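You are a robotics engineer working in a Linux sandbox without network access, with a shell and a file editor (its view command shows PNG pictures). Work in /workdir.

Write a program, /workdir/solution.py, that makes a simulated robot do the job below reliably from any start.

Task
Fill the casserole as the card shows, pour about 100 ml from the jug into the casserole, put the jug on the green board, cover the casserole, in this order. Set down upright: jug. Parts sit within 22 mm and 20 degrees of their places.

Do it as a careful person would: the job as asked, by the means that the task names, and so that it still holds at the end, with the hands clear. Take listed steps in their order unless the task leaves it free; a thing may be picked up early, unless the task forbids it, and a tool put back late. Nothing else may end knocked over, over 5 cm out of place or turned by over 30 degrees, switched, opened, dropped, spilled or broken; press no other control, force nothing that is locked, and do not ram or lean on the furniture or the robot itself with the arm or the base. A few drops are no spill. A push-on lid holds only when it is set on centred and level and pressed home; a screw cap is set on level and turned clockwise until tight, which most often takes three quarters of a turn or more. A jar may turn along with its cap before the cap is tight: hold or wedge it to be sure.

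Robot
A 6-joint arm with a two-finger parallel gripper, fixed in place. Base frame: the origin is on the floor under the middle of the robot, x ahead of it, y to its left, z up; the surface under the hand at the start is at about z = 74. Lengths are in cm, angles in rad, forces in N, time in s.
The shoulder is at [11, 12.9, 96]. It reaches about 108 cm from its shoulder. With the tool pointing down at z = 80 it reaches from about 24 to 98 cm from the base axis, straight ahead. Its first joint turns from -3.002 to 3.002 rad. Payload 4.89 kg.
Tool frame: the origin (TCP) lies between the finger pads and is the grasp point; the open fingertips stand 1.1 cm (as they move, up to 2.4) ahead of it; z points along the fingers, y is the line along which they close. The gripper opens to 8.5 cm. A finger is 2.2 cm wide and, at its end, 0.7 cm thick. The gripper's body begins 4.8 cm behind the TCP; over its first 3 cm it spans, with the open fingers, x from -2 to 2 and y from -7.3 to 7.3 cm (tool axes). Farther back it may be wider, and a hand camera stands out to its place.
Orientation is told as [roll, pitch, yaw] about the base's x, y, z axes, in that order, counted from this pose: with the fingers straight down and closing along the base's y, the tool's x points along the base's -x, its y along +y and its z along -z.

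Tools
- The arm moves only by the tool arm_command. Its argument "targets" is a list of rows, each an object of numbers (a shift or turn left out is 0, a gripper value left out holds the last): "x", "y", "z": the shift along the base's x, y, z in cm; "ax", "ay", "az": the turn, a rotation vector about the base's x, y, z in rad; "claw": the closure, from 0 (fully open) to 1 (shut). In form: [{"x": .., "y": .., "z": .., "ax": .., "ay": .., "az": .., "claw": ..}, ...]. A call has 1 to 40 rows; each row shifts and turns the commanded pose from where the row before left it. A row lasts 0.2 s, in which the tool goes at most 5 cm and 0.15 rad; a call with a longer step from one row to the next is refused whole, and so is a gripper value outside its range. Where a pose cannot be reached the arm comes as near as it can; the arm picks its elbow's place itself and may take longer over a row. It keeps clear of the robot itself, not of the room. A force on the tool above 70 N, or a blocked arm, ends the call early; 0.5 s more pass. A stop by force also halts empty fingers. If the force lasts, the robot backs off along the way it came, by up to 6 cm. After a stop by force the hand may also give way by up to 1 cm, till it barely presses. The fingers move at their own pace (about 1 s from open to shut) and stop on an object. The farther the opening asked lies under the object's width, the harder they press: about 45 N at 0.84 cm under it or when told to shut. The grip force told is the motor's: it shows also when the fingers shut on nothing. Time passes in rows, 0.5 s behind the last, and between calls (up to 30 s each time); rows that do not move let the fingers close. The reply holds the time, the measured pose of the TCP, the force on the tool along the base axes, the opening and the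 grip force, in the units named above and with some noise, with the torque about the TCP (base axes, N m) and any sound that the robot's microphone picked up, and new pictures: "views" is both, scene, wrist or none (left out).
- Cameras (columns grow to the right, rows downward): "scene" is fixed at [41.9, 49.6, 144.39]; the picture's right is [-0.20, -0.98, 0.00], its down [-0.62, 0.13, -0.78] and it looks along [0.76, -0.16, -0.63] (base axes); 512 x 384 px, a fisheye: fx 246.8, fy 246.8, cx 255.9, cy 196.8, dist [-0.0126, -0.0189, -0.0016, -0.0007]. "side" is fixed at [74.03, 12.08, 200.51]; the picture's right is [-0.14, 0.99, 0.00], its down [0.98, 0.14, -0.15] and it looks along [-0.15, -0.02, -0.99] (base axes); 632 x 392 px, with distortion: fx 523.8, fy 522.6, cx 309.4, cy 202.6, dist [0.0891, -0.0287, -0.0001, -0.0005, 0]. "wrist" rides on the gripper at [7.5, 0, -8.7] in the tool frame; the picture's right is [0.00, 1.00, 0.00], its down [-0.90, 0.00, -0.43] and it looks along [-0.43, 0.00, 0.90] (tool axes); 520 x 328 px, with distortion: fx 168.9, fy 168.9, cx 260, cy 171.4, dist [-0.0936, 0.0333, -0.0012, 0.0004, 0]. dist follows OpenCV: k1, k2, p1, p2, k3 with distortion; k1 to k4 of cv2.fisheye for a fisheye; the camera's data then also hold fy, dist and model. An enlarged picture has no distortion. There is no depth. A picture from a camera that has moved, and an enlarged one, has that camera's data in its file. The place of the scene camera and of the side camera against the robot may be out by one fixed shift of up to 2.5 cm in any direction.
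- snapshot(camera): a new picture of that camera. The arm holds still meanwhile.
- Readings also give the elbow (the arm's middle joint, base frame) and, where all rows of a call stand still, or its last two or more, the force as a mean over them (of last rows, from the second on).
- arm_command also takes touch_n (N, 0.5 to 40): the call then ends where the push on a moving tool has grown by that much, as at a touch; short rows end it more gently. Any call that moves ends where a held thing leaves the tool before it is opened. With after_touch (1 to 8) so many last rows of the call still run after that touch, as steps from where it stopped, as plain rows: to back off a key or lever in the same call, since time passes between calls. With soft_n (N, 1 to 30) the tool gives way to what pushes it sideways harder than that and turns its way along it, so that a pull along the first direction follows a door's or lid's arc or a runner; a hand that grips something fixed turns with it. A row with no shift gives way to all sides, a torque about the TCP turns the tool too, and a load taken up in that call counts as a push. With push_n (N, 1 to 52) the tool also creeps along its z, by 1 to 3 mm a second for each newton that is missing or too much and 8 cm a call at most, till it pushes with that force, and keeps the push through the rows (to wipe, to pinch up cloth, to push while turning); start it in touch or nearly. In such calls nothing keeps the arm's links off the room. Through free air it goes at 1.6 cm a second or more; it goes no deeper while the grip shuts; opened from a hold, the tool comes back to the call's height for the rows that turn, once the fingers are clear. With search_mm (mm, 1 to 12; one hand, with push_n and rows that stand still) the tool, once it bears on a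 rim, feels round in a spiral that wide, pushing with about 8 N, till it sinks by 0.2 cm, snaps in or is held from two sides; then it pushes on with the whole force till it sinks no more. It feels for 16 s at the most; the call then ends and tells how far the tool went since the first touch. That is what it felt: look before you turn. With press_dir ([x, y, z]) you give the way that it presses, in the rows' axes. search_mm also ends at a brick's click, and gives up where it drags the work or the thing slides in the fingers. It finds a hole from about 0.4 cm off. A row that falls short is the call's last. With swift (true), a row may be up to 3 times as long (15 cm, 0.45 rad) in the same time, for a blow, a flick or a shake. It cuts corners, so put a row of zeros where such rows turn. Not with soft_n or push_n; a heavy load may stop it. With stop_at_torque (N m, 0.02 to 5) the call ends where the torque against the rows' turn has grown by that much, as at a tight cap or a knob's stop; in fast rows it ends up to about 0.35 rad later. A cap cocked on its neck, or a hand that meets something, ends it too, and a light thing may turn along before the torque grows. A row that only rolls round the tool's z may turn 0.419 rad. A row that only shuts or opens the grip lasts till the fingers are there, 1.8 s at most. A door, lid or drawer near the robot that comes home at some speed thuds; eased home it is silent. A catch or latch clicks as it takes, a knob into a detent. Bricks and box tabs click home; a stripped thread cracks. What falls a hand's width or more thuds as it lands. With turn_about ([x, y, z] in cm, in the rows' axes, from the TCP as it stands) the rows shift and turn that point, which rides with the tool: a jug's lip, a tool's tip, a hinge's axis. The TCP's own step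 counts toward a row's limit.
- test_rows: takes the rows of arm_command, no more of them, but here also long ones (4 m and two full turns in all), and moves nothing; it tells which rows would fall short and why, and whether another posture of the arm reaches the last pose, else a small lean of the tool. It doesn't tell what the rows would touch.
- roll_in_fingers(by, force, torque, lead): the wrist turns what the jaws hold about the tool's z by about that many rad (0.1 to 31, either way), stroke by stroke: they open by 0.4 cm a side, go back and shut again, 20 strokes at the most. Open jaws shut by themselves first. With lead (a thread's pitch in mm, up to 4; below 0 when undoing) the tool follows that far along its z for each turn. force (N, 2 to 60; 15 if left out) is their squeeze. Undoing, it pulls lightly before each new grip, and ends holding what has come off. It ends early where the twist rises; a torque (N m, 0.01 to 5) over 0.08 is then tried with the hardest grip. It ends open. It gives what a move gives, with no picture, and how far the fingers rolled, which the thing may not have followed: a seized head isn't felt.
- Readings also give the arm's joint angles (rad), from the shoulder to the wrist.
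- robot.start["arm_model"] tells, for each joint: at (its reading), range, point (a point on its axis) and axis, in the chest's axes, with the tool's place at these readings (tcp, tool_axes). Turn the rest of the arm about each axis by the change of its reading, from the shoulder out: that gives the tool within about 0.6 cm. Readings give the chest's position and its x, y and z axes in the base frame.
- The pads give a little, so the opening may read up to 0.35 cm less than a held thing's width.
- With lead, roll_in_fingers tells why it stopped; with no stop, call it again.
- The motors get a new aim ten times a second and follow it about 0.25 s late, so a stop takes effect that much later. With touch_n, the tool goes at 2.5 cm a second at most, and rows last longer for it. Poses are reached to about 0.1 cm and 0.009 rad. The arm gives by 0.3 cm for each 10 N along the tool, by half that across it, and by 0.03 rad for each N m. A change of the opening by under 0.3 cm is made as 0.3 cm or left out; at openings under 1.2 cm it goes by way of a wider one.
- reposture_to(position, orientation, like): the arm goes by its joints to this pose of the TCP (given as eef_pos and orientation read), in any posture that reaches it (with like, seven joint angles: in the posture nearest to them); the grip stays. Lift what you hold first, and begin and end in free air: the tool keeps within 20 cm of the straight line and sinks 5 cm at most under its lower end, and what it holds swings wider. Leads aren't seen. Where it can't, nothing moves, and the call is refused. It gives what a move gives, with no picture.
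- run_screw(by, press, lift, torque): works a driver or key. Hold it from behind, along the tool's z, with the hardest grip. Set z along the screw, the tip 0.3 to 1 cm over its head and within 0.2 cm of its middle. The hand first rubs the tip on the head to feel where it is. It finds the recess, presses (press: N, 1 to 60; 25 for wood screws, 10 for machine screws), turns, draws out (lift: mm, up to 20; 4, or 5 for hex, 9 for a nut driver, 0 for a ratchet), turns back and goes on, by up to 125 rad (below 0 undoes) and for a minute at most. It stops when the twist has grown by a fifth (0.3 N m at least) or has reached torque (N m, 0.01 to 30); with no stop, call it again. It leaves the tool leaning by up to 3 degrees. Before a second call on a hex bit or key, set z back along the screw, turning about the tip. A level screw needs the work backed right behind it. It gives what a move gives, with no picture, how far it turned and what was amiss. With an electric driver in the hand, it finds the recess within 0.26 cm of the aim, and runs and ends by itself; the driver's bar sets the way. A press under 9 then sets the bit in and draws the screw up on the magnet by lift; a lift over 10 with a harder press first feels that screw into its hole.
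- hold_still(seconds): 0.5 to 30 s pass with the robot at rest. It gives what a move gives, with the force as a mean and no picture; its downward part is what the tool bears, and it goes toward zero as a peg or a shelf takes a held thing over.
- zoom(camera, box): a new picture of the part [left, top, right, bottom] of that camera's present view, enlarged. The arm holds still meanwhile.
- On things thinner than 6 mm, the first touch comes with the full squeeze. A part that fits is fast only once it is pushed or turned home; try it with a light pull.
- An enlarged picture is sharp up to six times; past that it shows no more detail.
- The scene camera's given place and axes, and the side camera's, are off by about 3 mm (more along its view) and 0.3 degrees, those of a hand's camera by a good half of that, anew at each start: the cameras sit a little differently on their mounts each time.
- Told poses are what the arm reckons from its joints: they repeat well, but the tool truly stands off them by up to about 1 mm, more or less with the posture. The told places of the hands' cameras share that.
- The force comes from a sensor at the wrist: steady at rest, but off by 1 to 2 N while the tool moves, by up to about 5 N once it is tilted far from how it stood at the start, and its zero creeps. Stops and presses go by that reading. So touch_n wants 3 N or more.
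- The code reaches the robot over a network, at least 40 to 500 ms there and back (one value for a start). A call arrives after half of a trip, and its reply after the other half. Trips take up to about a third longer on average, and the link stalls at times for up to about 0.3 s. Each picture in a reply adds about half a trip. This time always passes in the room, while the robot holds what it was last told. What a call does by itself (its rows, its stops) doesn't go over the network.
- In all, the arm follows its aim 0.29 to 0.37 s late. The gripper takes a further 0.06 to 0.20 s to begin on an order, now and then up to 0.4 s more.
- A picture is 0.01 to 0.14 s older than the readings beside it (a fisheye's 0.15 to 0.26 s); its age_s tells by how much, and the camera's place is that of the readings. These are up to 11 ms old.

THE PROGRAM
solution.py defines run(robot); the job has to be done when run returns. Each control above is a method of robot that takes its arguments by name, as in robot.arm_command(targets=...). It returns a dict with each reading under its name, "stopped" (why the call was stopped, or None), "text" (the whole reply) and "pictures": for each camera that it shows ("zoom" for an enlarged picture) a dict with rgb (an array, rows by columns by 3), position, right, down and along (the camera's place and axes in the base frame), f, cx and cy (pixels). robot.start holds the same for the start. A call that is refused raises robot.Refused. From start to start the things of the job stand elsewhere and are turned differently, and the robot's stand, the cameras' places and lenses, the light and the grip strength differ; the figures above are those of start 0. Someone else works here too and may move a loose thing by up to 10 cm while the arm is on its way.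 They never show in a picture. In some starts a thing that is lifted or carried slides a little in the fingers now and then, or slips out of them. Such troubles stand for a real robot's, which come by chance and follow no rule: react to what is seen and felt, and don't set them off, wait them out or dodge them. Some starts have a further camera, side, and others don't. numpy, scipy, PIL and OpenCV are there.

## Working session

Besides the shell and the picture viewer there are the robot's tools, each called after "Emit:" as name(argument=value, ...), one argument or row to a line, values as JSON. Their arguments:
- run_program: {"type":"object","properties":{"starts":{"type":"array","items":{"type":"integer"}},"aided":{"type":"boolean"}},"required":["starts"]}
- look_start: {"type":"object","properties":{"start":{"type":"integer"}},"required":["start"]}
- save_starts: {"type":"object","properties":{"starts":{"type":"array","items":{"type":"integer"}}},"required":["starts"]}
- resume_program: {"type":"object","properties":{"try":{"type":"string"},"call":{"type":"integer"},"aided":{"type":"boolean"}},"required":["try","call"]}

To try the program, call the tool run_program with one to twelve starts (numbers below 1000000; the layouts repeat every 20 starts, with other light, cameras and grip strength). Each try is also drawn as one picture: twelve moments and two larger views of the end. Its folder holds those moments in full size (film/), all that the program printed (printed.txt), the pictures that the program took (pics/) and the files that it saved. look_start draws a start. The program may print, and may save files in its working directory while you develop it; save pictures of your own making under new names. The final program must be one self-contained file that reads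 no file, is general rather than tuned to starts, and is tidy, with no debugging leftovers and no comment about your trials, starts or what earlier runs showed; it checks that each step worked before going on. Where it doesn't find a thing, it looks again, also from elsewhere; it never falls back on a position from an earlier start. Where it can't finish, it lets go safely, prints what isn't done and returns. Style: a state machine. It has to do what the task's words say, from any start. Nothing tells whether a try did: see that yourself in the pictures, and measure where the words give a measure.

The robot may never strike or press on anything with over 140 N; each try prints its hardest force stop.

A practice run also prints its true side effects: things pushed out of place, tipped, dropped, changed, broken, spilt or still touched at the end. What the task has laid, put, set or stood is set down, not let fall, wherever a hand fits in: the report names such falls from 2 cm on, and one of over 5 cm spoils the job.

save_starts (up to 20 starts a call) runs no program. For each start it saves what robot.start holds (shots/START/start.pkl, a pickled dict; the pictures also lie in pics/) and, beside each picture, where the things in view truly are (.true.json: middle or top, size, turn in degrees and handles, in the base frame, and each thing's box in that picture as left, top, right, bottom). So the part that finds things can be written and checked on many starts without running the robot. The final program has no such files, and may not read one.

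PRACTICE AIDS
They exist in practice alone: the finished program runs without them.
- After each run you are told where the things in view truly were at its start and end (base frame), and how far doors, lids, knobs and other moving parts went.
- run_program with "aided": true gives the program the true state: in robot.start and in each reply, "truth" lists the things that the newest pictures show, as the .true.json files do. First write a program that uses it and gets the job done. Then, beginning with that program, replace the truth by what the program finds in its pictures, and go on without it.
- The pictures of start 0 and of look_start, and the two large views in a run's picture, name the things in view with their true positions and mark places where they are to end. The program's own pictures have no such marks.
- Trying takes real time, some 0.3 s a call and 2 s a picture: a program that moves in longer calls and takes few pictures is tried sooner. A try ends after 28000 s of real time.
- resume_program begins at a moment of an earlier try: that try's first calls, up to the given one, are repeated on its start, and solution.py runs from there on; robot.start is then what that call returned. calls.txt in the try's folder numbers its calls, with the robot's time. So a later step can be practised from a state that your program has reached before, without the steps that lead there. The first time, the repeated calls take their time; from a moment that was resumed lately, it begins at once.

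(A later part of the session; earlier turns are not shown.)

```bash
cd /workdir && sed -n 400,710p src/e_job.py
```

```text
        plan = plan_place(arm, room, room.goal(place), self.taken)
        if not plan:
            raise Unfinished(f'the place of {name_of(place)} is out of reach')
        put = plan[1]
        self.travel(self.aloft(put))
        self.keep_hold()
        if not self.casserole_in_place():
            return self.find_casserole
        if self.lower_piece(put) > 1.7:
            self.move = plan_aside(arm, room, self.move) or self.move._replace(put=self.taken)
            self.counted = False
            raise Disturbed(f'something is in the way of {name_of(place)}')
        self.release_piece()
        room.filled.append(place)
        return self.check_piece

    def set_aside(self):
        """Put the piece down on the board, and roll it there if the swing of the hand has not set it upright."""
        arm, move = self.arm, self.move
        self.attempt('set the pieces aside', 40)
        if not arm.reaches(self.aloft(move.put)):
            move = self.move = plan_aside(arm, self.room, move, move.put.pitch - move.take.pitch) or move
        self.travel(self.aloft(move.put))
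        self.keep_hold()
        self.lower_piece(move.put)
        if move.drag:
            pressed = shifted(arm.pose, -0.45 * UP)
            arm.move(pressed, shifted(pressed, move.drag * heading(pressed.yaw)), step=0.3)
        self.release_piece()
        self.counted = False
        return self.decide

    def check_piece(self):
        room = self.room
        view = self.arm.look(circle(room.pot.xy, room.table + 2, 12))
        if not self.in_place(view, room.filled[-1]):
            self.look_into_casserole()
        return self.decide

    def inspect_filling(self):
        self.attempt('get the filling right', 5)
        self.room.loose = []
        self.look_into_casserole()
        if not self.missing():
            self.survey_board()
            self.inspected = True
        return self.decide

    # ------------------------------------------------------------ pouring

    def search_jug_and_lid(self):
        arm, room = self.arm, self.room
        for view in self.lookouts((-15, -8), (0, -18), (-30, -12), (25, -12)):
            for xy in spot_lid(view, room.table):
                lid = room.lid or fit_lid(arm.look(circle(xy, room.table + 2, 17)), xy, room.table)
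                room.lid = lid if lid.quality > 0.7 else None
            taken = [(room.pot.xy, POT_OUTER + 2)] + ([(room.lid.xy, LID_OUTER + 2)] if room.lid else [])
            for xy in spot_jug(view, room.table, taken):
                jug = room.jug or fit_wine(arm.look(circle(xy, room.table + 4, 10)), xy, room.table)
                room.jug = jug if jug.quality > 0.6 and not room.on_card(jug.xy) else None
            if room.jug and room.lid:
                break
        return self.decide

    def measure_jug(self, aside=0.0):
        """Take the jug's place and the direction of its handle from above. Tells whether it was there."""
        arm, room = self.arm, self.room
        xy, z = room.jug.xy, room.ground(BEEF, room.jug.xy)
        self.look_from(xy, 27, 0, -0.2, arm.azimuth(xy) + aside)
        view = arm.look(circle(xy, z + 8, 8))
        jug = fit_jug(view, fit_jug(view, xy, z, 2.5).xy, z)
        room.jug = jug if jug.quality > 0.6 else None
        return bool(room.jug)

    def take_jug(self):
        arm, room = self.arm, self.room
        tries = self.attempt('find and take the jug', 14)
        if not room.jug or not self.measure_jug(0.5 * (tries % 3 - 1) * (tries > 2)):
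            return self.search_jug_and_lid
        jug, pitches = room.jug, np.radians([45, 37, 29, 20])
        takes = (plan_jug_grasp(arm, room, jug.xy, jug.z, [jug.yaw + np.pi + off], pitches) for off in (0, 0.35, -0.35))
        take = next(filter(None, takes), None)
        if not take:
            raise Unfinished('there is no room to take the jug')
        self.travel(self.aloft(backed_off(take, 9)))
        for length in (9, 6, 3, 0):
            pose = backed_off(take, length)
            if length == 9:
                arm.move(pose, step=2.5)
            elif arm.feel(pose, step=0.5) and np.linalg.norm(arm.pose.xyz - pose.xyz) > 0.5:
                self.leave_jug(9 - length)
                raise Disturbed('the fingers met something on the way to the jug')
            view = arm.look(np.vstack([circle(jug.xy, jug.z + rise, 5) for rise in (-1, JUG_HEIGHT + 1)]))
            seen = fit_wine(view, jug.xy, jug.z)
            if seen.quality < 0.45 or distance(seen.xy, jug.xy) > 1:
                self.leave_jug(9 - length)
                raise Disturbed('the jug is no longer where it was')
            self.levels.append(wine_level(view, jug.xy, jug.z, 0.5)[1])
        arm.grip(2 * JUG_OUTER - 1.2)
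        if not arm.holds() or abs(arm.width - 2 * JUG_OUTER) > 0.5:
            self.leave_jug()
            raise Disturbed('the fingers did not close on the jug')
        self.held, self.taken, self.sag, room.jug = 'jug', take, 0.0, None
        arm.move(self.aloft(take), step=3, gently=True)
        self.keep_hold()
        return self.decide

    def leave_jug(self, length=9):
        self.arm.grip(self.arm.opening)
        self.held = None
        self.arm.move(backed_off(self.arm.pose, length), step=2)

    def left_ml(self):
        return np.median([ml for ml in self.levels if ml is not None])

    def read_held_jug(self):
        """Take the wine's level and how far the jug has slid."""
        arm = self.arm
        foot = arm.pose.xyz[2] - JUG_GRIP
        view = arm.look(np.vstack([circle(arm.pose.xyz, foot + rise, 4) for rise in (-3, JUG_HEIGHT)]))
        seen, ml = wine_level(view, arm.pose.xyz[:2], foot - self.sag, 0.75)
        self.sag = foot - seen
        self.levels.append(ml)

    def gauge_wine(self):
        """From well above the casserole: see that it is still there and how much wine is left to pour."""
        arm, room = self.arm, self.room
        tries = self.attempt('pour the wine', 12)
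        upright = plan_pour(arm, room, self.taken, self.sag)
        if not upright:
            raise Unfinished('there is no room to pour')
        over = upright._replace(xyz=at(room.pot.xy, room.table + POT_HEIGHT))
        lookouts = [shifted(over, rise * UP - back * heading(over.yaw))
                    for rise in (19, 16, 13) for back in np.roll([6, 12, 10, 8], -tries)]
        self.travel(next(filter(self.clear, lookouts), upright))
        self.keep_hold()
        self.read_held_jug()
        pot = track_pot(arm.overview(), room.pot)
        if not pot or distance(pot.xy, room.pot.xy) > 1.5:
            room.pot = pot or room.pot
            return self.gauge_wine
        clear = [ml for ml in self.levels if ml is not None]
        if not clear or len(self.levels) < 4 and (len(clear) < 2 or np.ptp(clear) > 7):
            return self.gauge_wine
        self.first_ml = self.first_ml or self.left_ml()
        self.poured = self.first_ml - self.left_ml() > POUR_ML - 6 or self.tilt >= MOST_TILT
        return self.put_jug if self.poured else self.pour

    def pour(self):
        """Tilt the jug as far as leaves the right amount in it, and bring it back."""
        arm, room = self.arm, self.room
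        upright = plan_pour(arm, room, self.taken, self.sag)
        left, aim = self.left_ml(), max(self.first_ml - POUR_ML, 0)
        lag = left - jug_holds(self.tilt) if self.tilt else 5.0
        start, most = max(tilt_for(left) - 0.12, 0), tilt_for(aim - lag)

        def tilts(first, last, step):
            count = int(abs(last - first) / step) + 2
            return [pouring(room, upright, self.sag, tilt) for tilt in np.linspace(first, last, count)]

        self.travel(pouring(room, upright, self.sag, 0))
        stopped = arm.follow(tilts(0, start, 0.06) + tilts(start, most, 0.018), rest=6)
        self.tilt, self.levels = (upright.pitch - arm.pose.pitch, []) if stopped else (most, [aim])
        stopped = arm.follow(tilts(self.tilt, 0, 0.08), rest=3) or stopped
        if stopped:
            raise Disturbed(f'the pour was cut short ({stopped})')
        self.keep_hold()
        return self.gauge_wine

    def put_jug(self):
        arm, room = self.arm, self.room
        self.attempt('put the jug on the board', 6)
        put = plan_jug_grasp(arm, room, room.board.xy, room.board.z, np.radians(np.arange(0, 360, 15)), [self.taken.pitch])
        if not put:
            raise Unfinished('there is no room to put the jug on the board')
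        lookouts = [shifted(put, 20 * UP - back * heading(put.yaw)) for back in (18, 14, 10, 5)]
        self.travel(next(filter(self.clear, lookouts), self.aloft(put)))
        self.keep_hold()
        board = track_board(arm.overview(), room.board)
        if board and distance(board.xy, room.board.xy) > 2.0:
            room.board = board
            return self.put_jug
        self.travel(self.aloft(put))
        self.read_held_jug()
        arm.move(shifted(put, (max(self.sag, 0) + 1.5) * UP), step=3, gently=True)
        if not arm.feel(shifted(put, -1.5 * UP)):
            raise Disturbed('the jug did not touch down')
        room.jug = Spot(room.board.xy, room.board.z, put.yaw + np.pi, 1.0)
        self.leave_jug()
        return self.check_jug

    def check_jug(self):
        """The jug is to stand upright in the middle of the board."""
        arm, room = self.arm, self.room
        xy, z = room.jug.xy, room.jug.z
        jug = fit_wine(arm.look(np.vstack([circle(xy, z + rise, 5) for rise in (-1, JUG_HEIGHT + 1)])), xy, z)
        self.survey_board()
        self.jug_put = jug.quality > 0.45 and distance(jug.xy, room.board.xy) < 1.8
        return self.decide

    # ------------------------------------------------------------ covering

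    def take_lid(self):
        arm, room = self.arm, self.room
        self.attempt('find and take the lid', 12)
        if not room.lid:
            return self.search_jug_and_lid
        self.look_from(room.lid.xy, room.lid.z - room.table + 29, 4)
        lid = fit_lid(arm.look(circle(room.lid.xy, room.lid.z + 2, 16)), room.lid.xy, room.lid.z)
        room.lid = lid if lid.quality > 0.7 else None
        if not room.lid:
            return self.search_jug_and_lid
        takes = (knob_pose(lid, arm.azimuth(lid.xy), lean) for lean in LEANS + (0.75,))
        take = next((take for take in takes if arm.reaches(take, shifted(take, 13 * UP))), None)
        if not take:
            raise Unfinished('the lid is out of reach')
        arm.move(shifted(take, 6 * UP), width=2 * KNOB_RADIUS + 2.5)
        for rise in (6, 2.5, 0):
            if rise < 6 and arm.feel(shifted(take, rise * UP), step=0.4) and arm.pose.xyz[2] > take.xyz[2] + rise + 0.5:
                raise Disturbed('the fingers met something over the knob')
            seen = fit_lid(arm.overview(), lid.xy, lid.z)
            if seen.quality < 0.5 or distance(seen.xy, lid.xy) > 0.7:
                raise Disturbed('the lid is no longer where it was')
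        arm.grip(2 * KNOB_RADIUS - 1.2)
        if not arm.holds() or abs(arm.width - 2 * KNOB_RADIUS) > 0.7:
            raise Disturbed('the fingers did not close on the knob')
        self.held, self.taken, room.lid = 'lid', take, None
        arm.move(self.aloft(take), step=3, gently=True)
        self.keep_hold()
        return self.cover

    def cover(self):
        arm, room = self.arm, self.room
        tries = self.attempt('put the lid on', 8)
        seat = Spot(room.pot.xy, room.table + POT_HEIGHT - LID_SKIRT, 0.0, 1.0)
        put = knob_pose(seat, arm.azimuth(seat.xy), self.taken.pitch)
        self.travel(shifted(put, (7 + 2 * tries) * UP))
        self.keep_hold()
        pot = track_pot(arm.overview(), room.pot)
        if not pot or distance(pot.xy, room.pot.xy) > 1.0:
            room.pot = pot or room.pot
            return self.cover
        arm.move(shifted(put, 2.5 * UP), step=2.5, gently=True)
        arm.feel(shifted(put, -1.5 * UP), force=5)
        if arm.pose.xyz[2] > put.xyz[2] + 0.25:
            arm.press(10, search_mm=9)
        arm.grip(2 * KNOB_RADIUS + 2.5)
        self.held, room.lid = None, seat
        arm.move(shifted(put, 6 * UP), step=2.5)
        return self.check_lid

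    def check_lid(self):
        arm, room = self.arm, self.room
        self.look_from(room.pot.xy, 40, 8)
        lid = fit_lid(arm.look(circle(room.pot.xy, room.lid.z, 19)), room.lid.xy, room.lid.z)
        self.covered = lid.quality > 0.7 and distance(lid.xy, room.pot.xy) < 0.7
        return self.decide

    def finish(self):
        print(f'Done: filled, {self.first_ml - self.left_ml():.0f} ml poured, the jug on the board, the lid on.')

    # ------------------------------------------------------------ when things go wrong

    def recover(self):
        arm, room = self.arm, self.room
        self.attempt('go on after so many upsets', 50)
        if self.held and not arm.holds():
            below = Spot(arm.pose.xyz[:2], room.table, 0.0, 0.0)
            if self.held == 'jug':
                room.jug = below
            elif self.held == 'lid':
                room.lid = below._replace(z=room.table + (POT_HEIGHT - LID_SKIRT) * room.in_pot(below.xy))
            self.held = None
        if not self.held:
            arm.grip(arm.width + 0.8)
            self.counted = False
        arm.move(self.aloft(arm.pose), step=2.5)
        return self.decide

    def give_up(self, reason):
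        """Put back what is held, take the hand clear and tell what is not done."""
        arm = self.arm
        steps = {'filling the casserole': self.inspected, 'pouring the wine': self.poured,
                 'putting the jug on the board': self.jug_put, 'covering the casserole': self.covered}
        print(f'Stopped: {reason}. Not done: {", ".join(step for step, done in steps.items() if not done)}.')
        try:
            if self.held and arm.holds():
                self.travel(shifted(self.taken, 4 * UP))
                arm.feel(shifted(self.taken, -1.0 * UP), step=0.3)
            arm.grip(arm.width + 1.5)
            self.held = None
            arm.move(self.aloft(backed_off(arm.pose, 6)), step=2.5)
        except (Disturbed, self.arm.robot.Refused) as upset:
            print(f'The hand may not be clear: {upset}.')


def run(robot):
    job = Job(robot)
    state = job.decide
    try:
        while state:
            try:
                state = state()
            except Disturbed as upset:
                print(f'Trying again: {upset}.')
                state = job.recover
    except (Unfinished, robot.Refused) as reason:
        job.give_up(reason)
```

```bash
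cd /workdir && cat src/c_motion.py
```

```text
# ---------------------------------------------------------------- the arm

MOST_SLEW = 1.9


class Arm:
    """The robot's controls in terms of poses and openings, with the latest readings."""

    def __init__(self, robot):
        self.robot = robot
        self.note(robot.start)
        self.opening = self.asked = self.width
        self.lens = robot.start['pictures']['wrist']
        self.mount = self.axes.T @ np.column_stack([self.lens['position'] - self.pose.xyz, self.lens['right'],
                                                    self.lens['down'], self.lens['along']])
        self.grey, self.trim = neutral_grey(self.lens['rgb']), np.zeros(3)
        model = robot.start['arm_model']
        points, axes = np.array(model['point']), np.array(model['axis'])
        self.link = abs((points[6] - points[5]) @ axes[5])
        centre = points[5] + axes[5] * ((points[6] - points[5]) @ axes[5])
        self.base = points[0] + robot.start['chest position']
        self.length = np.linalg.norm(model['tcp'] - centre)
        self.offset = (centre - points[0]) @ axes[1]
        self.stretch = sum(np.linalg.norm(np.cross(points[b] - points[a], axes[1])) for a, b in ((1, 3), (3, 4)))
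        self.twist_limit = model['range'][6][1] - 0.08
        self.missed = []

    def note(self, reply):
        self.axes = Rotation.from_euler('xyz', reply['orientation']).as_matrix() @ FINGERS_DOWN
        yaw, roll, pitch = Rotation.from_matrix(self.axes @ FINGERS_DOWN).as_euler('ZXY')
        wound = reply['joint angles'][0] - reply['joint angles'][-1]
        self.pose = Pose(np.array(reply['eef_pos'], float), wound + wrap(yaw - wound), -pitch, roll)
        self.width, self.squeeze = reply['grip_width'], reply['gripper_force']
        self.force = np.array(reply['ft_force'], float)
        return reply['stopped']

    def azimuth(self, xy):
        return bearing(at(xy, 0) - self.base)

    def wrist(self, pose):
        """The wrist's three corners at a pose, and whether the arm gets there with some room to spare."""
        axes = tool_axes(pose)
        centre = pose.xyz - self.length * axes[:, 2]
        radius = max(distance(centre, self.base), self.offset)
        slew = self.azimuth(centre) - np.arcsin(self.offset / radius)
        side = heading(slew + np.pi / 2)
        link = np.cross(axes[:, 2], side)
        bend = np.linalg.norm(link)
        corner = centre - self.link * link / max(bend, 1e-6)
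        forearm = corner - self.offset * side
        twist = np.arctan2(-link @ axes[:, 1], -link @ axes[:, 0])
        twist = pose.yaw - slew + wrap(twist - pose.yaw + slew)
        reached = (15 < np.linalg.norm(forearm - self.base) < self.stretch - 0.7 and bend > 0.45 and abs(slew) < MOST_SLEW
                   and np.linalg.norm(forearm - self.base + 10 * UP) > 22 and abs(twist) < self.twist_limit)
        return np.array([centre, corner, forearm]), reached

    def reaches(self, *poses):
        return all(self.wrist(pose)[1] and not any(similar(pose, other) for other in self.missed) for pose in poses)

    def balls(self, pose, width, load=()):
        """The hand, the wrist and a load (balls in the tool frame) as balls in the room."""
        own = np.vstack([hand_balls(width), *load])
        return np.vstack([np.c_[own[:, :3] @ tool_axes(pose).T + pose.xyz, own[:, 3]],
                          np.c_[self.wrist(pose)[0], [6.0, 7.0, 7.5]]])

    def follow(self, poses, width=None, rest=1, **options):
        """Go through poses that lie a row apart. Tells why the arm stopped early, if it did."""
        rows, xyz, axes = [], self.pose.xyz, self.axes
        for pose in poses:
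            step = np.r_[pose.xyz - xyz, Rotation.from_matrix(tool_axes(pose) @ axes.T).as_rotvec()]
            rows.append(dict(zip(('x', 'y', 'z', 'ax', 'ay', 'az'), map(float, step))))
            xyz, axes = pose.xyz, tool_axes(pose)
        if width is not None:
            rows[0].update(self.claw(width))
        rows += [{'x': 0.0}] * rest
        for first in range(0, len(rows), 40):
            stopped = self.note(self.robot.arm_command(targets=rows[first:first + 40], **options))
            if stopped:
                return stopped
        return None

    def move(self, *poses, step=4.5, width=None, gently=False):
        """Go through free air along straight lines."""
        stopped = self.follow(path([self.pose, *poses], step, gently), width)
        if stopped:
            raise Disturbed(f'the arm was stopped ({stopped})')
        if np.linalg.norm(self.pose.xyz - poses[-1].xyz) > 1.5 or not similar(self.pose, poses[-1]):
            self.missed.append(poses[-1])
            raise Disturbed('the arm did not get there')

    def feel(self, pose, step=0.2, force=3.0):
        """Go slowly towards a pose. Tells whether something was touched on the way."""
        return bool(self.follow(path([self.pose, pose], step), rest=0, touch_n=force))

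    def claw(self, width):
        self.asked = float(np.clip(width, 0, self.opening))
        return {'claw': 1 - self.asked / self.opening}

    def grip(self, width):
        self.note(self.robot.arm_command(targets=[self.claw(width), {'x': 0.0}]))

    def press(self, force, **options):
        """Bear down on what is touched."""
        self.note(self.robot.arm_command(targets=[{'x': 0.0}] * 5, push_n=force, press_dir=[0, 0, -1], **options))

    def holds(self):
        return self.squeeze > 2 and self.width > self.asked + 0.05

    def view(self, picture):
        picture = dict(picture, position=picture['position'] + self.axes @ self.trim)
        return View(picture, self.grey, self.pose.xyz, self.axes, self.width)

    def overview(self):
        return self.view(self.robot.snapshot(camera='wrist')['pictures']['wrist'])

    def look(self, points):
        """An enlarged view of the part of the room that the points span."""
        place, right, down, along = (self.axes @ self.mount).T
        camera = dict(self.lens, position=self.pose.xyz + place, right=right, down=down, along=along)
        spots, size = pixels(camera, points), np.array(self.lens['rgb'].shape[1::-1])
        low, high = np.clip(spots.min(0), 0, size), np.clip(spots.max(0), 0, size)
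        if (high - low).min() < 10:
            return self.overview()
        half = np.maximum((high - low) / 2, size / 12)
        middle = np.clip((low + high) / 2, half, size - half)
        box = [float(edge) for edge in np.r_[middle - half, middle + half]]
        return self.view(self.robot.zoom(camera='wrist', box=box)['pictures']['zoom'])

    def overhead(self, xy, z, back=0.0, pitch=0.0, yaw=None):
        """The pose with the camera at height z, a little back from a place and no farther out than the arm reaches."""
        outward = self.azimuth(xy)
        pose = Pose(at(xy, z), outward if yaw is None else yaw, pitch)
        pose = shifted(pose, -back * heading(pose.yaw) - tool_axes(pose) @ self.mount[:, 0])
        for _ in range(40):
            if self.reaches(pose) or distance(pose.xyz, self.base) < 50:
                break
            pose = shifted(pose, -heading(outward))
        return pose


def path(poses, step, gently=False):
    """Straight lines through poses, cut into rows; gently starts and ends each line slowly."""
    rows = []
    for first, last in zip(poses, poses[1:]):
        angle = np.linalg.norm([abs(last.yaw - first.yaw) + abs(last.roll - first.roll) / 2, last.pitch - first.pitch,
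                                last.roll - first.roll])
        count = max(np.linalg.norm(last.xyz - first.xyz) / step, angle / min(0.135, 0.06 * step), 1e-3)
        count = int(np.ceil(1.6 * count + 2 * min(count, 1) if gently else count))
        parts = np.arange(1, count + 1) / count
        rows += [between(first, last, part) for part in ((1 - np.cos(np.pi * parts)) / 2 if gently else parts)]
    return rows


# ---------------------------------------------------------------- the room

class Room:
    """Where the things were last seen, and how much room they leave."""

    def __init__(self):
        self.table = TABLE_GUESS
        self.pot = self.card = self.board = self.jug = self.lid = None
        self.loose, self.filled = [], []
        self.clutter = None

    def from_pot(self, right, ahead):
        """The place so far to the casserole's right and towards the card."""
        return self.pot.xy + (turn(self.pot.yaw * UP) @ [right, ahead, 0])[:2]

    def goal(self, place):
        """A place of the recipe as the piece that is to stand there."""
        xy = self.from_pot(place.x, place.y)
        return Piece(place.kind, xy, self.table + POT_FLOOR + place.rise, self.pot.yaw + place.yaw, 1.0)

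    def without(self, piece):
        """The room as it would be with a loose piece gone."""
        room = copy.copy(self)
        room.loose = [other for other in self.loose if other is not piece]
        return room

    def in_pot(self, xy):
        return distance(xy, self.pot.xy) < POT_INNER

    def astray(self, piece):
        """Whether it cannot be told how a loose piece lies: in the casserole, or where examining it has failed."""
        return piece.kind in TUMBLERS and (self.in_pot(piece.xy) or not piece.quality)

    def vacate_near(self, xy):
        """Count the nearest piece on the casserole's floor as loose again. Tells whether there was one nearby."""
        near = [place for place in self.filled
                if place.kind in TUMBLERS and not place.rise and distance(self.goal(place).xy, xy) < 5.5]
        for place in sorted(near, key=lambda place: distance(self.goal(place).xy, xy))[:1]:
            self.filled.remove(place)
            self.loose.append(self.goal(place))
        return bool(near)

    def overhang(self, piece):
        """The shift that brings a piece out from under a handle of the casserole."""
        points = piece_points(piece.kind, piece.xy - self.pot.xy, 0, piece.yaw)
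        right, ahead, _ = (points @ turn(self.pot.yaw * UP)).T
        depth = np.max(POT_HANDLE + 1 - np.abs(right), where=np.abs(ahead) < 5.5, initial=0)
        return depth * (not self.in_pot(piece.xy)) * np.sign(right.mean()) * heading(self.pot.yaw)

    def on_board(self, xy):
        return bool(self.board) and board_gap(self.board, at(xy, 0)) < 0

    def uncharted(self, xy):
        """Whether the hand would have to leave the workspace for a place, with no knowledge yet of what stands there."""
        return self.clutter is None and distance(xy, self.pot.xy) > WORKSPACE - 12 and not self.on_board(xy)

    def on_card(self, xy):
        ahead, aside, _ = at(xy - self.card.xy, 0) @ turn(self.card.yaw * UP)
        return ahead > 0 and abs(aside) < CARD_WIDTH / 2

    def free_spots(self, piece):
        """The roomiest places on the board for a piece, as (room, xy)."""
        board, spots = self.board, []
        reach = np.array(BOARD_SIZE) / 2 - piece.kind.half[0] - 1.5
        for x, y in itertools.product(np.linspace(-reach[0], reach[0], 7), np.linspace(-reach[1], reach[1], 6)):
            xy = board.xy + (turn(board.yaw * UP) @ [x, y, 0])[:2]
            gaps = [piece_gap(other, at(xy, board.z + 0.5)) for other in self.loose if other is not piece]
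            spots.append((min(gaps, default=99) - piece.kind.half[0], xy))
        return sorted(spots, key=lambda spot: 0.02 * np.hypot(*spot[1]) - min(spot[0], 6))[:14]

    def ground(self, kind, xy):
        """The height at which a piece would stand at a place."""
        if not self.in_pot(xy):
            return self.table + BOARD_TOP * self.on_board(xy)
        joints = [self.goal(place) for place in self.filled if place.kind is BEEF and kind is not BEEF]
        return self.table + POT_FLOOR + height(BEEF) * any(piece_gap(joint, at(xy, joint.z + 2)) < 0 for joint in joints)

    def gap(self, balls, without=None, pieces=True):
        """The least distance between balls and the things, leaving out the one that is being handled."""
        points, table, pot = balls[:, :3], self.table, self.pot
        gaps = [points[:, 2] - table + 1.0]
        if pot:
            radius, rise = np.linalg.norm(points[:, :2] - pot.xy, axis=1), points[:, 2] - table
            rim = radius + np.clip(1 - rise / POT_HEIGHT, 0, 1)
            handles = block_gap(points, pot.xy, table + 6.4, table + 8, (POT_HANDLE, 4.4), pot.yaw or 0.0, 1)
            if self.in_pot(np.median(points, 0)):
                gaps.append(corner_gap(POT_INNER - rim, rise - POT_HEIGHT))
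            else:
                gaps += [corner_gap(rim - POT_OUTER, rise - POT_HEIGHT), handles]
            if self.clutter is None:
                gaps.append(corner_gap(WORKSPACE - radius, rise - POT_HEIGHT))
        gaps += [block_gap(points, xy, table, table + CLUTTER_HEIGHT, (size, size)) for xy, size in self.clutter or ()]
        if self.card:
            ahead, aside, rise = ((points - at(self.card.xy, table)) @ turn(self.card.yaw * UP)).T
            face = rise * np.sin(CARD_LEAN) - ahead * np.cos(CARD_LEAN)
            gaps += [corner_gap(np.abs(aside) - CARD_WIDTH / 2, np.maximum(face, rise - CARD_HEIGHT)) - 0.7,
                     WALL_BEHIND_CARD - ahead]
        if self.jug and without is not self.jug:
            gaps.append(block_gap(points, self.jug.xy, table, self.jug.z + JUG_HEIGHT, (JUG_HANDLE, JUG_HANDLE)))
        if self.lid and without is not self.lid:
            gaps += [block_gap(points, self.lid.xy, self.lid.z, self.lid.z + top, (radius, radius))
                     for radius, top in ((LID_OUTER, 1.5), (9, 3.0), (KNOB_RADIUS, KNOB_TOP))]
        if pieces:
            placed = [self.goal(place) for place in self.filled]
            gaps += [piece_gap(piece, points) for piece in self.loose + placed if piece is not without]
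        return float((np.min(gaps, 0) - balls[:, 3]).min())
```

```bash
cd /workdir && cat dev/tailog.sh; cat dev/x_herb2.py; cat dev/slips.py; tail -20 runs/042_start79/printed.txt; ls runs/042_start79 | head -20
```

```text
#!/bin/bash
# tailog.sh RUN FROM TO [pattern to drop] : log lines in a time span
awk -v a=$2 -v b=$3 '$1+0>=a && $1+0<=b' /workdir/runs/$1/log.txt | grep -v "${4:-  pic }" | cut -c1-${W:-150}
import random as _rnd
def DEV(job):
    arm, room = job.arm, job.room
    rng = _rnd.Random(int(abs(arm.pose.xyz[0]) * 1000) + 1)
    follow = arm.follow; n = [0]
    def f(poses, width=None, rest=1, **o):
        if job.held is HERB and not o and n[0] < 6 and len(poses) > 2 and _S['state'] == 'place_piece' and poses[-1].xyz[2] > 87:
            k = rng.randint(max(1, len(poses) // 3), len(poses))
            n[0] += 1
            w = arm.asked
            follow(poses[:k - 1] or poses[:1], None, 0)
            follow(poses[k - 1:k] * 2, w + 1.6, 1); arm.grip(w)
            _say('FORCED DROP', job.held, arm.pose); print('drop at %.0f' % distance(arm.pose.xyz, room.pot.xy), end=' ')
            return 'forced'
        return follow(poses, width, rest, **o)
    arm.follow = f
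    choose = job.choose_piece
    def choose_piece():
        herbs = [p for p in room.loose if p.kind is HERB]
        if job.missing()[0].kind is HERB and herbs:
            print('%.0f' % _S['t'], 'stems' if herbs[0].tilt else 'leaf', 'in pot' * room.in_pot(herbs[0].xy), end='; ')
        return choose()
    job.choose_piece = choose_piece
    job.take_jug = lambda: None
exec(open('/workdir/dev/lib.py').read())
import re,os
tot=0; rows=[]
for path_ in sorted(glob.glob('/workdir/runs/0*')):
    if not os.path.exists(path_+'/log.txt') or not os.path.exists(path_+'/data.pkl'): continue
    txt=open(path_+'/log.txt').read().split('\n')
    n=sum('STATE place_piece' in l or 'STATE set_aside' in l for l in txt); tot+=n
    pot=None; st=None; prev=None
    for k,l in enumerate(txt):
        if 'STATE' in l: st=l.split()[-1]
        m=re.search(r'(track|fit)_pot -> \[\s*([-\d.]+)\s+([-\d.]+)',l)
        if m: pot=np.array([float(m[2]),float(m[3])])
        m=re.search(r'# \[\s*([-\d.]+)\s+([-\d.]+)\s+([-\d.]+)\s*\].* w([\d.]+)/([\d.]+)',l)
        if m:
            if 'held thing left' in l and prev and pot is not None:
                p=np.array(m.groups(),float); rows.append((path_.split('/')[-1],st,p[4],distance(p,pot),p[2],distance(prev,pot),prev[2]))
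            prev=np.array(m.groups(),float)
print(tot,'carries',len(rows),'slips')
for r in rows:
    if r[5]<12 or r[3]<20 or r[1] not in('place_piece','take_piece','set_aside'): print(r[0],r[1],'asked %.2f at r%.0f z%.0f from r%.0f z%.0f'%r[2:])
print(Counter(r[1] for r in rows)); print(Counter(round(r[2],1) for r in rows))
242 again: the fingers closed on no carrot chunk
556 leaf ; drop at 4 576 again: the arm was stopped (forced)
599 leaf in pot; drop at 4 616 again: the arm was stopped (forced)
639 leaf in pot; 683 leaf ; drop at 11 709 again: the arm was stopped (forced)
757 leaf ; 772 again: the fingers closed on no herb bundle
788 leaf ; 848 leaf ; 855 again: the herb bundle is no longer where it was
867 leaf ; 875 again: the herb bundle is no longer where it was
904 leaf ; drop at 16 927 again: the arm was stopped (forced)
942 leaf ; 983 leaf ; drop at 4 1010 again: the arm was stopped (forced)
1032 leaf in pot; drop at 4 1049 again: the arm was stopped (forced)
1072 leaf in pot; 1108 again: the fingers closed on no herb bundle
1129 leaf in pot; 1185 leaf ; Stopped: could not take the herb bundle for place 17. Not done: filling the casserole, pouring the wine, putting the jug on the board, covering the casserole.
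calls.txt
data.pkl
film
film.png
log.txt
pics
printed.txt
solution.py
```

```bash
cd /workdir && cat dev/tail.py; cat dev/an.py
```

```text
# ======== development tail
import pickle as _pk, sys as _sys, time as _time, traceback as _tb
np.set_printoptions(precision=2, suppress=True, linewidth=200)
_LOG, _S, _F = [], dict(t=0.0, truth=None, job=None, n=0), open('log.txt', 'w')
def _f(x):
    if isinstance(x, Piece): return '%s%s z%.2f y%.0f q%.2f%s' % (x.kind.name, np.array(x.xy), x.z, np.degrees(x.yaw), x.quality, ' T%.0f' % np.degrees(x.tilt) if x.tilt else '')
    if isinstance(x, Spot): return '%s z%.2f y%s q%.2f' % (np.array(x.xy), x.z, None if x.yaw is None else round(np.degrees(x.yaw)), x.quality)
    if isinstance(x, Pose): return '%s y%.0f p%.0f r%.0f' % (x.xyz, *np.degrees(x[1:]))
    if isinstance(x, (list, tuple)): return '[' + ', '.join(map(_f, x)) + ']'
    if isinstance(x, float): return '%.2f' % x
    if isinstance(x, Kind): return x.name
    return str(x)
def _say(*a):
    print('%6.1f' % _S['t'], *[_f(x) for x in a], file=_F, flush=True)
def _wrapfn(name):
    f = globals()[name]
    def g(*a, **k):
        r = f(*a, **k)
        if _sys._getframe(1).f_code.co_name not in ('find_pieces', '<listcomp>', 'track_pot') or name in ('find_pieces', 'plan_detour'): _say('    ', name, '->', r)
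        return r
    globals()[name] = g
for _n in ('spot_pot fit_pot find_card find_board fit_piece find_pieces spot_lid fit_lid spot_jug fit_wine fit_jug wine_level track_pot track_board fit_tumbled plan_detour find_clutter').split():
    if _n in globals(): _wrapfn(_n)
_note, _view = Arm.note, Arm.view
def _note2(self, r):
    s = _note(self, r); _S['t'] = r['t']; _S['n'] += 1
    _say('  #', self.pose, 'w%.2f/%.2f %.1fN' % (self.width, getattr(self, 'asked', 0), self.squeeze), self.force, s or '', *[(k, r[k]) for k in r if 'sound' in k or 'hear' in k or 'micro' in k])
    return s
def _view2(self, p):
    _LOG.append(dict(pic=dict(p, position=p['position'] + self.axes @ self.trim), xyz=self.pose.xyz, axes=self.axes, width=self.width, grey=self.grey, state=_S.get('state'), t=_S['t'], truth=_S['truth'], by=_sys._getframe(2).f_code.co_name))
    _say('   pic', len(_LOG) - 1, _LOG[-1]['by'])
    return _view(self, p)
Arm.note, Arm.view = _note2, _view2
class _Spy:
    def __init__(s, r): s._r = r
    def __getattr__(s, k):
        v = getattr(s._r, k)
        if k in ('zoom', 'snapshot'):
            def g(**kw):
                r = v(**kw); _S['truth'] = r.get('truth'); return r
            return g
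        return v
def run(robot):
    job = Job(_Spy(robot)); state = job.decide
    if 'DEV' in globals(): state = DEV(job) or state
    try:
        while state:
            try:
                _S['state'] = state.__name__; _say('STATE', state.__name__)
                state = state()
            except Disturbed as upset:
                print('%.0f again: %s' % (_S['t'], upset)); _say('DISTURBED', upset)
                state = job.recover
    except (Unfinished, robot.Refused) as reason:
        _say('GIVEUP', reason); job.give_up(reason)
    except Exception:
        _say(_tb.format_exc()); print(_tb.format_exc()[-400:])
    finally:
        r = job.room
        _pk.dump(dict(log=_LOG, room={k: (tuple(v) if v else None) for k, v in vars(r).items() if k in ('pot', 'card', 'board', 'jug', 'lid')}, table=r.table, trim=job.arm.trim), open('data.pkl', 'wb'))
# an.py RUN : compact account of each try of a run
import sys,re
exec(open('/workdir/dev/lib.py').read())
for path_ in sorted(glob.glob(f'/workdir/runs/{sys.argv[1]}*'),key=lambda p:int(p.split('start')[-1])):
    d=pickle.load(open(path_+'/data.pkl','rb')); L=d['log']; txt=open(path_+'/log.txt').read().split('\n')
    print('==',path_.split('/')[-1], 'end t', txt[-2][:7])
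    seen=set()
    for i,e in enumerate(L):
        for t in e['truth'] or []:
            if t['tilt']>12 and distance(t['centre'],e['xyz'])+abs(t['centre'][2]+2-e['xyz'][2])>4:
                key=(t['name'],round(t['centre'][0]),round(t['centre'][1]))
                if key not in seen: seen.add(key); print('   tilted: pic',i,'t%.0f'%e['t'],t['name'],t['centre'],'tilt',t['tilt'],'yaw',t['yaw'])
    for k,l in enumerate(txt):
        if 'DISTURBED' in l or 'GIVEUP' in l or 'Traceback' in l:
            prev=next(x for x in txt[k::-1] if '  # ' in x); st=next(x for x in txt[k::-1] if 'STATE' in x).split()[-1]
            print('  ',l[:75].replace('DISTURBED','!'),'|',st,prev[10:75])
    T=[e['truth'] for e in L if e['truth'] and len(e['truth'])>=16]
    if T and d['room']['pot']:
        T=T[-1]; pot=T[0]; r=Room(); r.pot=Spot(np.array(pot['centre'][:2]),74,np.radians(pot['yaw']),1); worst=[0,0,0]
        for t in T[1:]:
            k=KN[t['name']]; g=min((r.goal(p) for p in RECIPE if p.kind is k),key=lambda g:distance(g.xy,t['centre']))
            worst=np.maximum(worst,[distance(g.xy,t['centre']),abs(np.degrees(wrap(g.yaw-np.radians(t['yaw']),np.pi)))*k.oriented,t['tilt']])
        print('   worst piece: off %.1f cm, turn %.0f, tilt %.0f'%tuple(worst))
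```

```bash
cd /workdir && W=140 dev/tailog.sh 042_start79 1010 1200 '  pic \|_pot\|find_board' | grep -v 'find_pieces -> \[\]' | head -120; sed -i 's/and prev and pot/and prev is not None and pot/' dev/slips.py; python dev/slips.py | tail -30
```

```text
1011.2   # [64.63 11.36 87.95] y-50 p0 r0 w2.12/2.12 0.1N [ 0.2 -0.8 -0.4] 
1012.3   # [64.61 11.38 88.07] y-50 p0 r0 w2.12/2.12 0.0N [ 0.  -0.7 -0.6] 
1012.3 STATE decide
1012.3 STATE count_pieces
1015.8   # [ 59.63 -29.48 106.73] y-29 p-3 r-0 w8.52/8.52 0.1N [ 0.5 -0.9 -0.3] 
1021.8   # [67.91 13.44 95.2 ] y52 p-9 r0 w8.52/8.52 0.1N [ 0.3 -1.5 -0.8] 
1021.8      find_pieces -> [carrot chunk[75.43 17.76] z74.56 y0 q0.67]
1021.8      find_pieces -> [carrot chunk[72.22 21.02] z74.56 y0 q0.72]
1021.8      find_pieces -> [carrot chunk[67.8  22.27] z74.56 y0 q0.64]
1021.8      find_pieces -> [carrot round[63.33 21.54] z74.56 y0 q0.66]
1021.8      find_pieces -> [carrot chunk[59.92 17.88] z74.56 y0 q0.82]
1021.8      find_pieces -> [potato half[75.65  8.81] z74.56 y-21 q0.86]
1021.8      find_pieces -> [potato half[72.25  5.73] z74.56 y126 q0.95]
1021.8      find_pieces -> [potato half[67.97  4.49] z74.56 y89 q0.93]
1021.8      find_pieces -> [potato half[63.57  5.49] z74.56 y72 q0.92]
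1021.8      find_pieces -> [potato half[59.98  8.66] z74.56 y21 q0.88]
1021.8      find_pieces -> [shallot[76.47 13.38] z74.56 y0 q0.81]
1021.8      find_pieces -> [shallot[58.67 13.3 ] z74.56 y0 q0.89]
1021.8      find_pieces -> [carrot round[70.87 11.14] z78.36 y0 q0.92]
1021.8      find_pieces -> [carrot round[64.52 15.67] z78.36 y0 q0.83]
1029.5   # [67.9  13.22 95.04] y-28 p-9 r-0 w8.52/8.52 0.1N [ 0.4 -1.2 -0.3] 
1032.1   # [72.82 14.44 95.22] y12 p-9 r0 w8.52/8.52 0.1N [ 0.4 -1.9 -0.9] 
1032.1      find_pieces -> [herb bundle[64.47 11.26] z78.36 y135 q0.85]
1032.1 STATE decide
1032.1 STATE choose_piece
1032.1 STATE take_piece
1035.7   # [64.48 11.19 87.94] y-45 p0 r0 w3.48/3.50 0.1N [ 0.5 -1.2  0.3] 
1035.7      find_pieces -> [herb bundle[65.2  10.67] z78.36 y139 q0.65]
1037.6   # [65.23 10.63 88.03] y-41 p-0 r-0 w3.48/3.50 0.1N [ 0.2 -0.5 -0.4] 
1041.3   # [65.15 10.64 81.  ] y-41 p-0 r-0 w3.48/3.50 0.0N [ 0.5 -1.   0.1] 
1041.3      find_pieces -> [herb bundle[65.24 10.66] z78.36 y139 q0.65]
1043.5   # [65.26 10.64 80.97] y-41 p0 r0 w1.68/1.35 15.3N [ 0.5 -0.8  0.1] 
1045.3   # [65.2  10.63 88.  ] y-41 p-0 r0 w1.68/1.35 15.0N [ 0.3 -0.9 -0.6] 
1045.3 STATE decide
1045.3 STATE place_piece
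1046.5   # [64.68 11.51 88.03] y-50 p0 r0 w1.68/1.35 14.6N [ 0.5 -0.8  0.1] 
1047.8   # [64.58 11.38 88.04] y-50 p0 r0 w2.92/2.95 0.2N [ 0.3 -1.  -0.1] 
1049.4   # [64.58 11.38 88.04] y-50 p0 r0 w1.32/1.35 0.1N [ 0.7 -0.9  0. ] 
1049.4 FORCED DROP [herb bundle, [3.20, 0.85], [[0, 0.90], [0.90, 1]], 3, [-93, 18, 0.22, [0.01, 0.55]], 0.25, 0.35, True] [64.58 11.38 88.0
1049.4 DISTURBED the arm was stopped (forced)
1049.4 STATE recover
1050.8   # [64.58 11.38 88.04] y-50 p0 r0 w2.12/2.12 0.0N [ 0.4 -0.9  0. ] 
1051.9   # [64.58 11.38 88.04] y-50 p0 r0 w2.12/2.12 0.0N [ 0.4 -1.  -0.1] 
1051.9 STATE decide
1051.9 STATE count_pieces
1055.3   # [ 59.65 -29.57 106.77] y-29 p-3 r-0 w8.48/8.52 0.0N [ 0.3 -0.6 -0.2] 
1061.3   # [67.86 13.42 95.1 ] y52 p-9 r0 w8.48/8.52 0.1N [ 0.6 -1.5 -0.9] 
1061.3      find_pieces -> [carrot chunk[75.47 17.76] z74.56 y0 q0.68]
1061.3      find_pieces -> [carrot chunk[72.22 21.02] z74.56 y0 q0.71]
1061.3      find_pieces -> [carrot chunk[67.8  22.27] z74.56 y0 q0.65]
1061.3      find_pieces -> [carrot round[63.33 21.57] z74.56 y0 q0.68]
1061.3      find_pieces -> [carrot chunk[59.94 17.88] z74.56 y0 q0.83]
1061.3      find_pieces -> [potato half[75.65  8.78] z74.56 y-22 q0.86]
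1061.3      find_pieces -> [potato half[72.27  5.72] z74.56 y-54 q0.95]
1061.3      find_pieces -> [potato half[67.97  4.49] z74.56 y96 q0.94]
1061.3      find_pieces -> [potato half[63.55  5.49] z74.56 y69 q0.92]
1061.3      find_pieces -> [potato half[59.98  8.66] z74.56 y24 q0.89]
1061.3      find_pieces -> [shallot[76.47 13.34] z74.56 y0 q0.81]
1061.3      find_pieces -> [shallot[58.68 13.31] z74.56 y0 q0.88]
1061.3      find_pieces -> [carrot round[70.87 11.16] z78.36 y0 q0.92]
1061.3      find_pieces -> [carrot round[64.54 15.69] z78.36 y0 q0.86]
1068.8   # [67.89 13.24 95.09] y-28 p-9 r-0 w8.52/8.52 0.0N [ 0.2 -1.4  0.1] 
1071.5   # [72.78 14.46 95.12] y12 p-9 r0 w8.48/8.52 0.2N [ 0.3 -1.7 -0.4] 
1071.5      find_pieces -> [herb bundle[63.55 12.4 ] z78.36 y138 q0.77]
1071.5 STATE decide
1071.5 STATE choose_piece
1071.5      plan_detour -> [0.08, herb bundle[63.55 12.4 ] z78.36 y138 q0.77, [63.55 12.4  81.  ] y42 p-0 r0, 8.20, 0, [ 53.96 -23.32  77.47
1071.5 STATE take_piece
1076.3   # [63.54 12.35 88.13] y42 p0 r-0 w8.20/8.20 0.0N [ 0.6 -1.1  0.3] 
1076.3      find_pieces -> [herb bundle[63.66 12.36] z78.36 y137 q0.83]
1078.0   # [63.65 12.35 87.96] y42 p-0 r0 w8.20/8.20 0.0N [ 0.1 -1.1  0.2] 
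1081.5   # [63.64 12.37 80.91] y42 p-0 r0 w8.20/8.20 0.0N [ 0.3 -1.2  0.2] 
1081.5      find_pieces -> [herb bundle[63.66 12.34] z78.36 y137 q0.82]
1083.6   # [63.68 12.37 81.02] y42 p-0 r0 w6.12/6.05 1.1N [ 0.9 -1.7  2.5] 
1084.7   # [63.7  12.36 81.06] y42 p0 r0 w5.76/5.73 1.7N [ 0.5 -1.6  3.9] 
1085.9   # [63.71 12.36 81.18] y42 p0 r0 w5.44/5.41 2.4N [ 0.  -1.9  5.3] 
1088.0   # [63.73 12.37 81.25] y42 p0 r0 w5.00/5.09 1.9N [ 0.1 -1.8  6.9] 
1089.4   # [63.75 12.37 81.28] y42 p0 r0 w4.72/4.77 2.7N [ 0.4 -1.9  8.1] 
1090.8   # [63.72 12.36 81.45] y42 p0 r0 w4.36/4.45 1.2N [ 1.  -1.6  3.3] stopped in row 2: the held thing left the tool; the commanded pose
1092.2   # [63.72 12.35 81.49] y42 p-0 r0 w4.00/4.13 0.8N [ 0.9 -1.5  3.6] 
1093.6   # [63.69 12.36 81.49] y42 p-0 r0 w3.72/3.81 0.5N [-0.6 -1.1  5.5] 
1094.9   # [63.68 12.37 81.51] y42 p-0 r0 w3.36/3.49 1.6N [-0.3 -1.4  6. ] 
1096.3   # [63.68 12.37 81.53] y42 p-0 r0 w3.16/3.17 2.4N [ 0.2 -1.5  6.4] 
1097.7   # [63.66 12.38 81.56] y42 p-0 r0 w2.68/2.85 0.5N [-0.3 -1.2  6.8] 
1099.0   # [63.71 12.4  81.57] y42 p-0 r0 w2.44/2.53 1.6N [-1.3 -1.5  6.3] 
1100.4   # [63.71 12.39 81.57] y42 p-0 r0 w2.08/2.21 0.6N [-0.7 -1.4  7. ] 
1101.8   # [63.72 12.39 81.57] y42 p-0 r0 w1.84/1.89 2.8N [-0.5 -0.9  7.8] 
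1103.1   # [63.7  12.39 81.6 ] y42 p-0 r0 w1.44/1.57 0.2N [-0.3 -1.1  7. ] 
1104.5   # [63.7  12.39 81.58] y42 p-0 r0 w1.24/1.25 1.8N [-0.3 -1.3  8. ] 
1105.8   # [63.7  12.4  81.57] y42 p-0 r0 w0.80/0.93 1.8N [-0.1 -0.9  8.2] 
1107.9   # [63.68 12.4  81.58] y42 p-0 r0 w0.64/0.61 2.6N [-0.3 -1.2  7.4] 
1107.9 DISTURBED the fingers closed on no herb bundle
1107.9 STATE recover
1110.7   # [63.69 12.41 81.71] y42 p-0 r0 w1.40/1.44 0.2N [ 0.1 -1.   1.2] 
1112.3   # [63.74 12.37 87.63] y42 p-0 r0 w1.40/1.44 0.0N [ 0.3 -0.8 -0.1] 
1112.3 STATE decide
1112.3 STATE count_pieces
1115.9   # [ 59.65 -29.45 106.83] y-29 p-3 r0 w8.52/8.52 0.1N [ 0.3 -1.1  0. ] 
1120.7   # [67.91 13.47 95.18] y52 p-8 r0 w8.52/8.52 0.2N [ 0.1 -1.6 -0.7] 
1120.7      find_pieces -> [carrot chunk[75.47 17.76] z74.56 y0 q0.69]
1120.7      find_pieces -> [carrot chunk[72.22 21.02] z74.56 y0 q0.69]
1120.7      find_pieces -> [carrot chunk[67.8  22.24] z74.56 y0 q0.63]
1120.7      find_pieces -> [carrot round[63.32 21.52] z74.56 y0 q0.68]
1120.7      find_pieces -> [carrot chunk[59.94 17.88] z74.56 y0 q0.83]
1120.7      find_pieces -> [potato half[75.65  8.78] z74.56 y-22 q0.85]
1120.7      find_pieces -> [potato half[72.27  5.69] z74.56 y121 q0.95]
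1120.7      find_pieces -> [potato half[67.97  4.46] z74.56 y90 q0.94]
1120.7      find_pieces -> [potato half[63.55  5.44] z74.56 y66 q0.92]
1120.7      find_pieces -> [potato half[59.98  8.61] z74.56 y21 q0.89]
1120.7      find_pieces -> [shallot[76.49 13.35] z74.56 y0 q0.80]
1120.7      find_pieces -> [shallot[58.67 13.26] z74.56 y0 q0.88]
1120.7      find_pieces -> [carrot round[70.87 11.16] z78.36 y0 q0.92]
1120.7      find_pieces -> [carrot round[64.67 15.72] z78.36 y0 q0.87]
1126.6   # [67.85 13.23 95.21] y-28 p-8 r-0 w8.52/8.52 0.1N [-0.1 -1.1  0.1] 
1129.1   # [72.8  14.46 95.12] y12 p-9 r-0 w8.52/8.52 0.2N [-0.2 -1.3 -0.4] 
1129.1      find_pieces -> [herb bundle[63.14 13.04] z78.36 y140 q0.79]
1129.1 STATE decide
1129.1 STATE choose_piece
1129.1      plan_detour -> [0.21, herb bundle[63.14 13.04] z78.36 y140 q0.79, [63.14 13.04 81.  ] y93 p-0 r0, 8.20, 0, [ 48.64 -30.99  77.47
1129.1 STATE take_piece
1739 carries 54 slips
017_start4 place_piece asked 2.63 at r19 z88 from r35 z88
021_start20 safe asked 4.30 at r26 z79 from r27 z78
027_start50 take_jug asked 4.30 at r23 z89 from r23 z80
028_start57 place_piece asked 2.52 at r18 z88 from r56 z88
036_start78 take_piece asked 2.53 at r18 z77 from r18 z77
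039_start67 place_piece asked 3.24 at r17 z88 from r37 z88
039_start67 place_piece asked 1.35 at r18 z88 from r41 z88
042_start79 take_piece asked 5.73 at r4 z81 from r4 z81
042_start79 take_piece asked 5.41 at r4 z81 from r4 z81
042_start79 take_piece asked 4.45 at r4 z81 from r4 z81
Counter({'take_piece': 36, 'place_piece': 13, 'set_aside': 3, 'safe': 1, 'take_jug': 1})
Counter({np.float64(2.5): 17, np.float64(2.8): 7, np.float64(2.6): 5, np.float64(1.4): 5, np.float64(4.4): 5, np.float64(3.2): 3, np.float64(2.3): 2, np.float64(4.3): 2, np.float64(6.0): 2, np.float64(2.4): 1, np.float64(3.4): 1, np.float64(2.7): 1, np.float64(3.0): 1, np.float64(5.7): 1, np.float64(5.4): 1})
```

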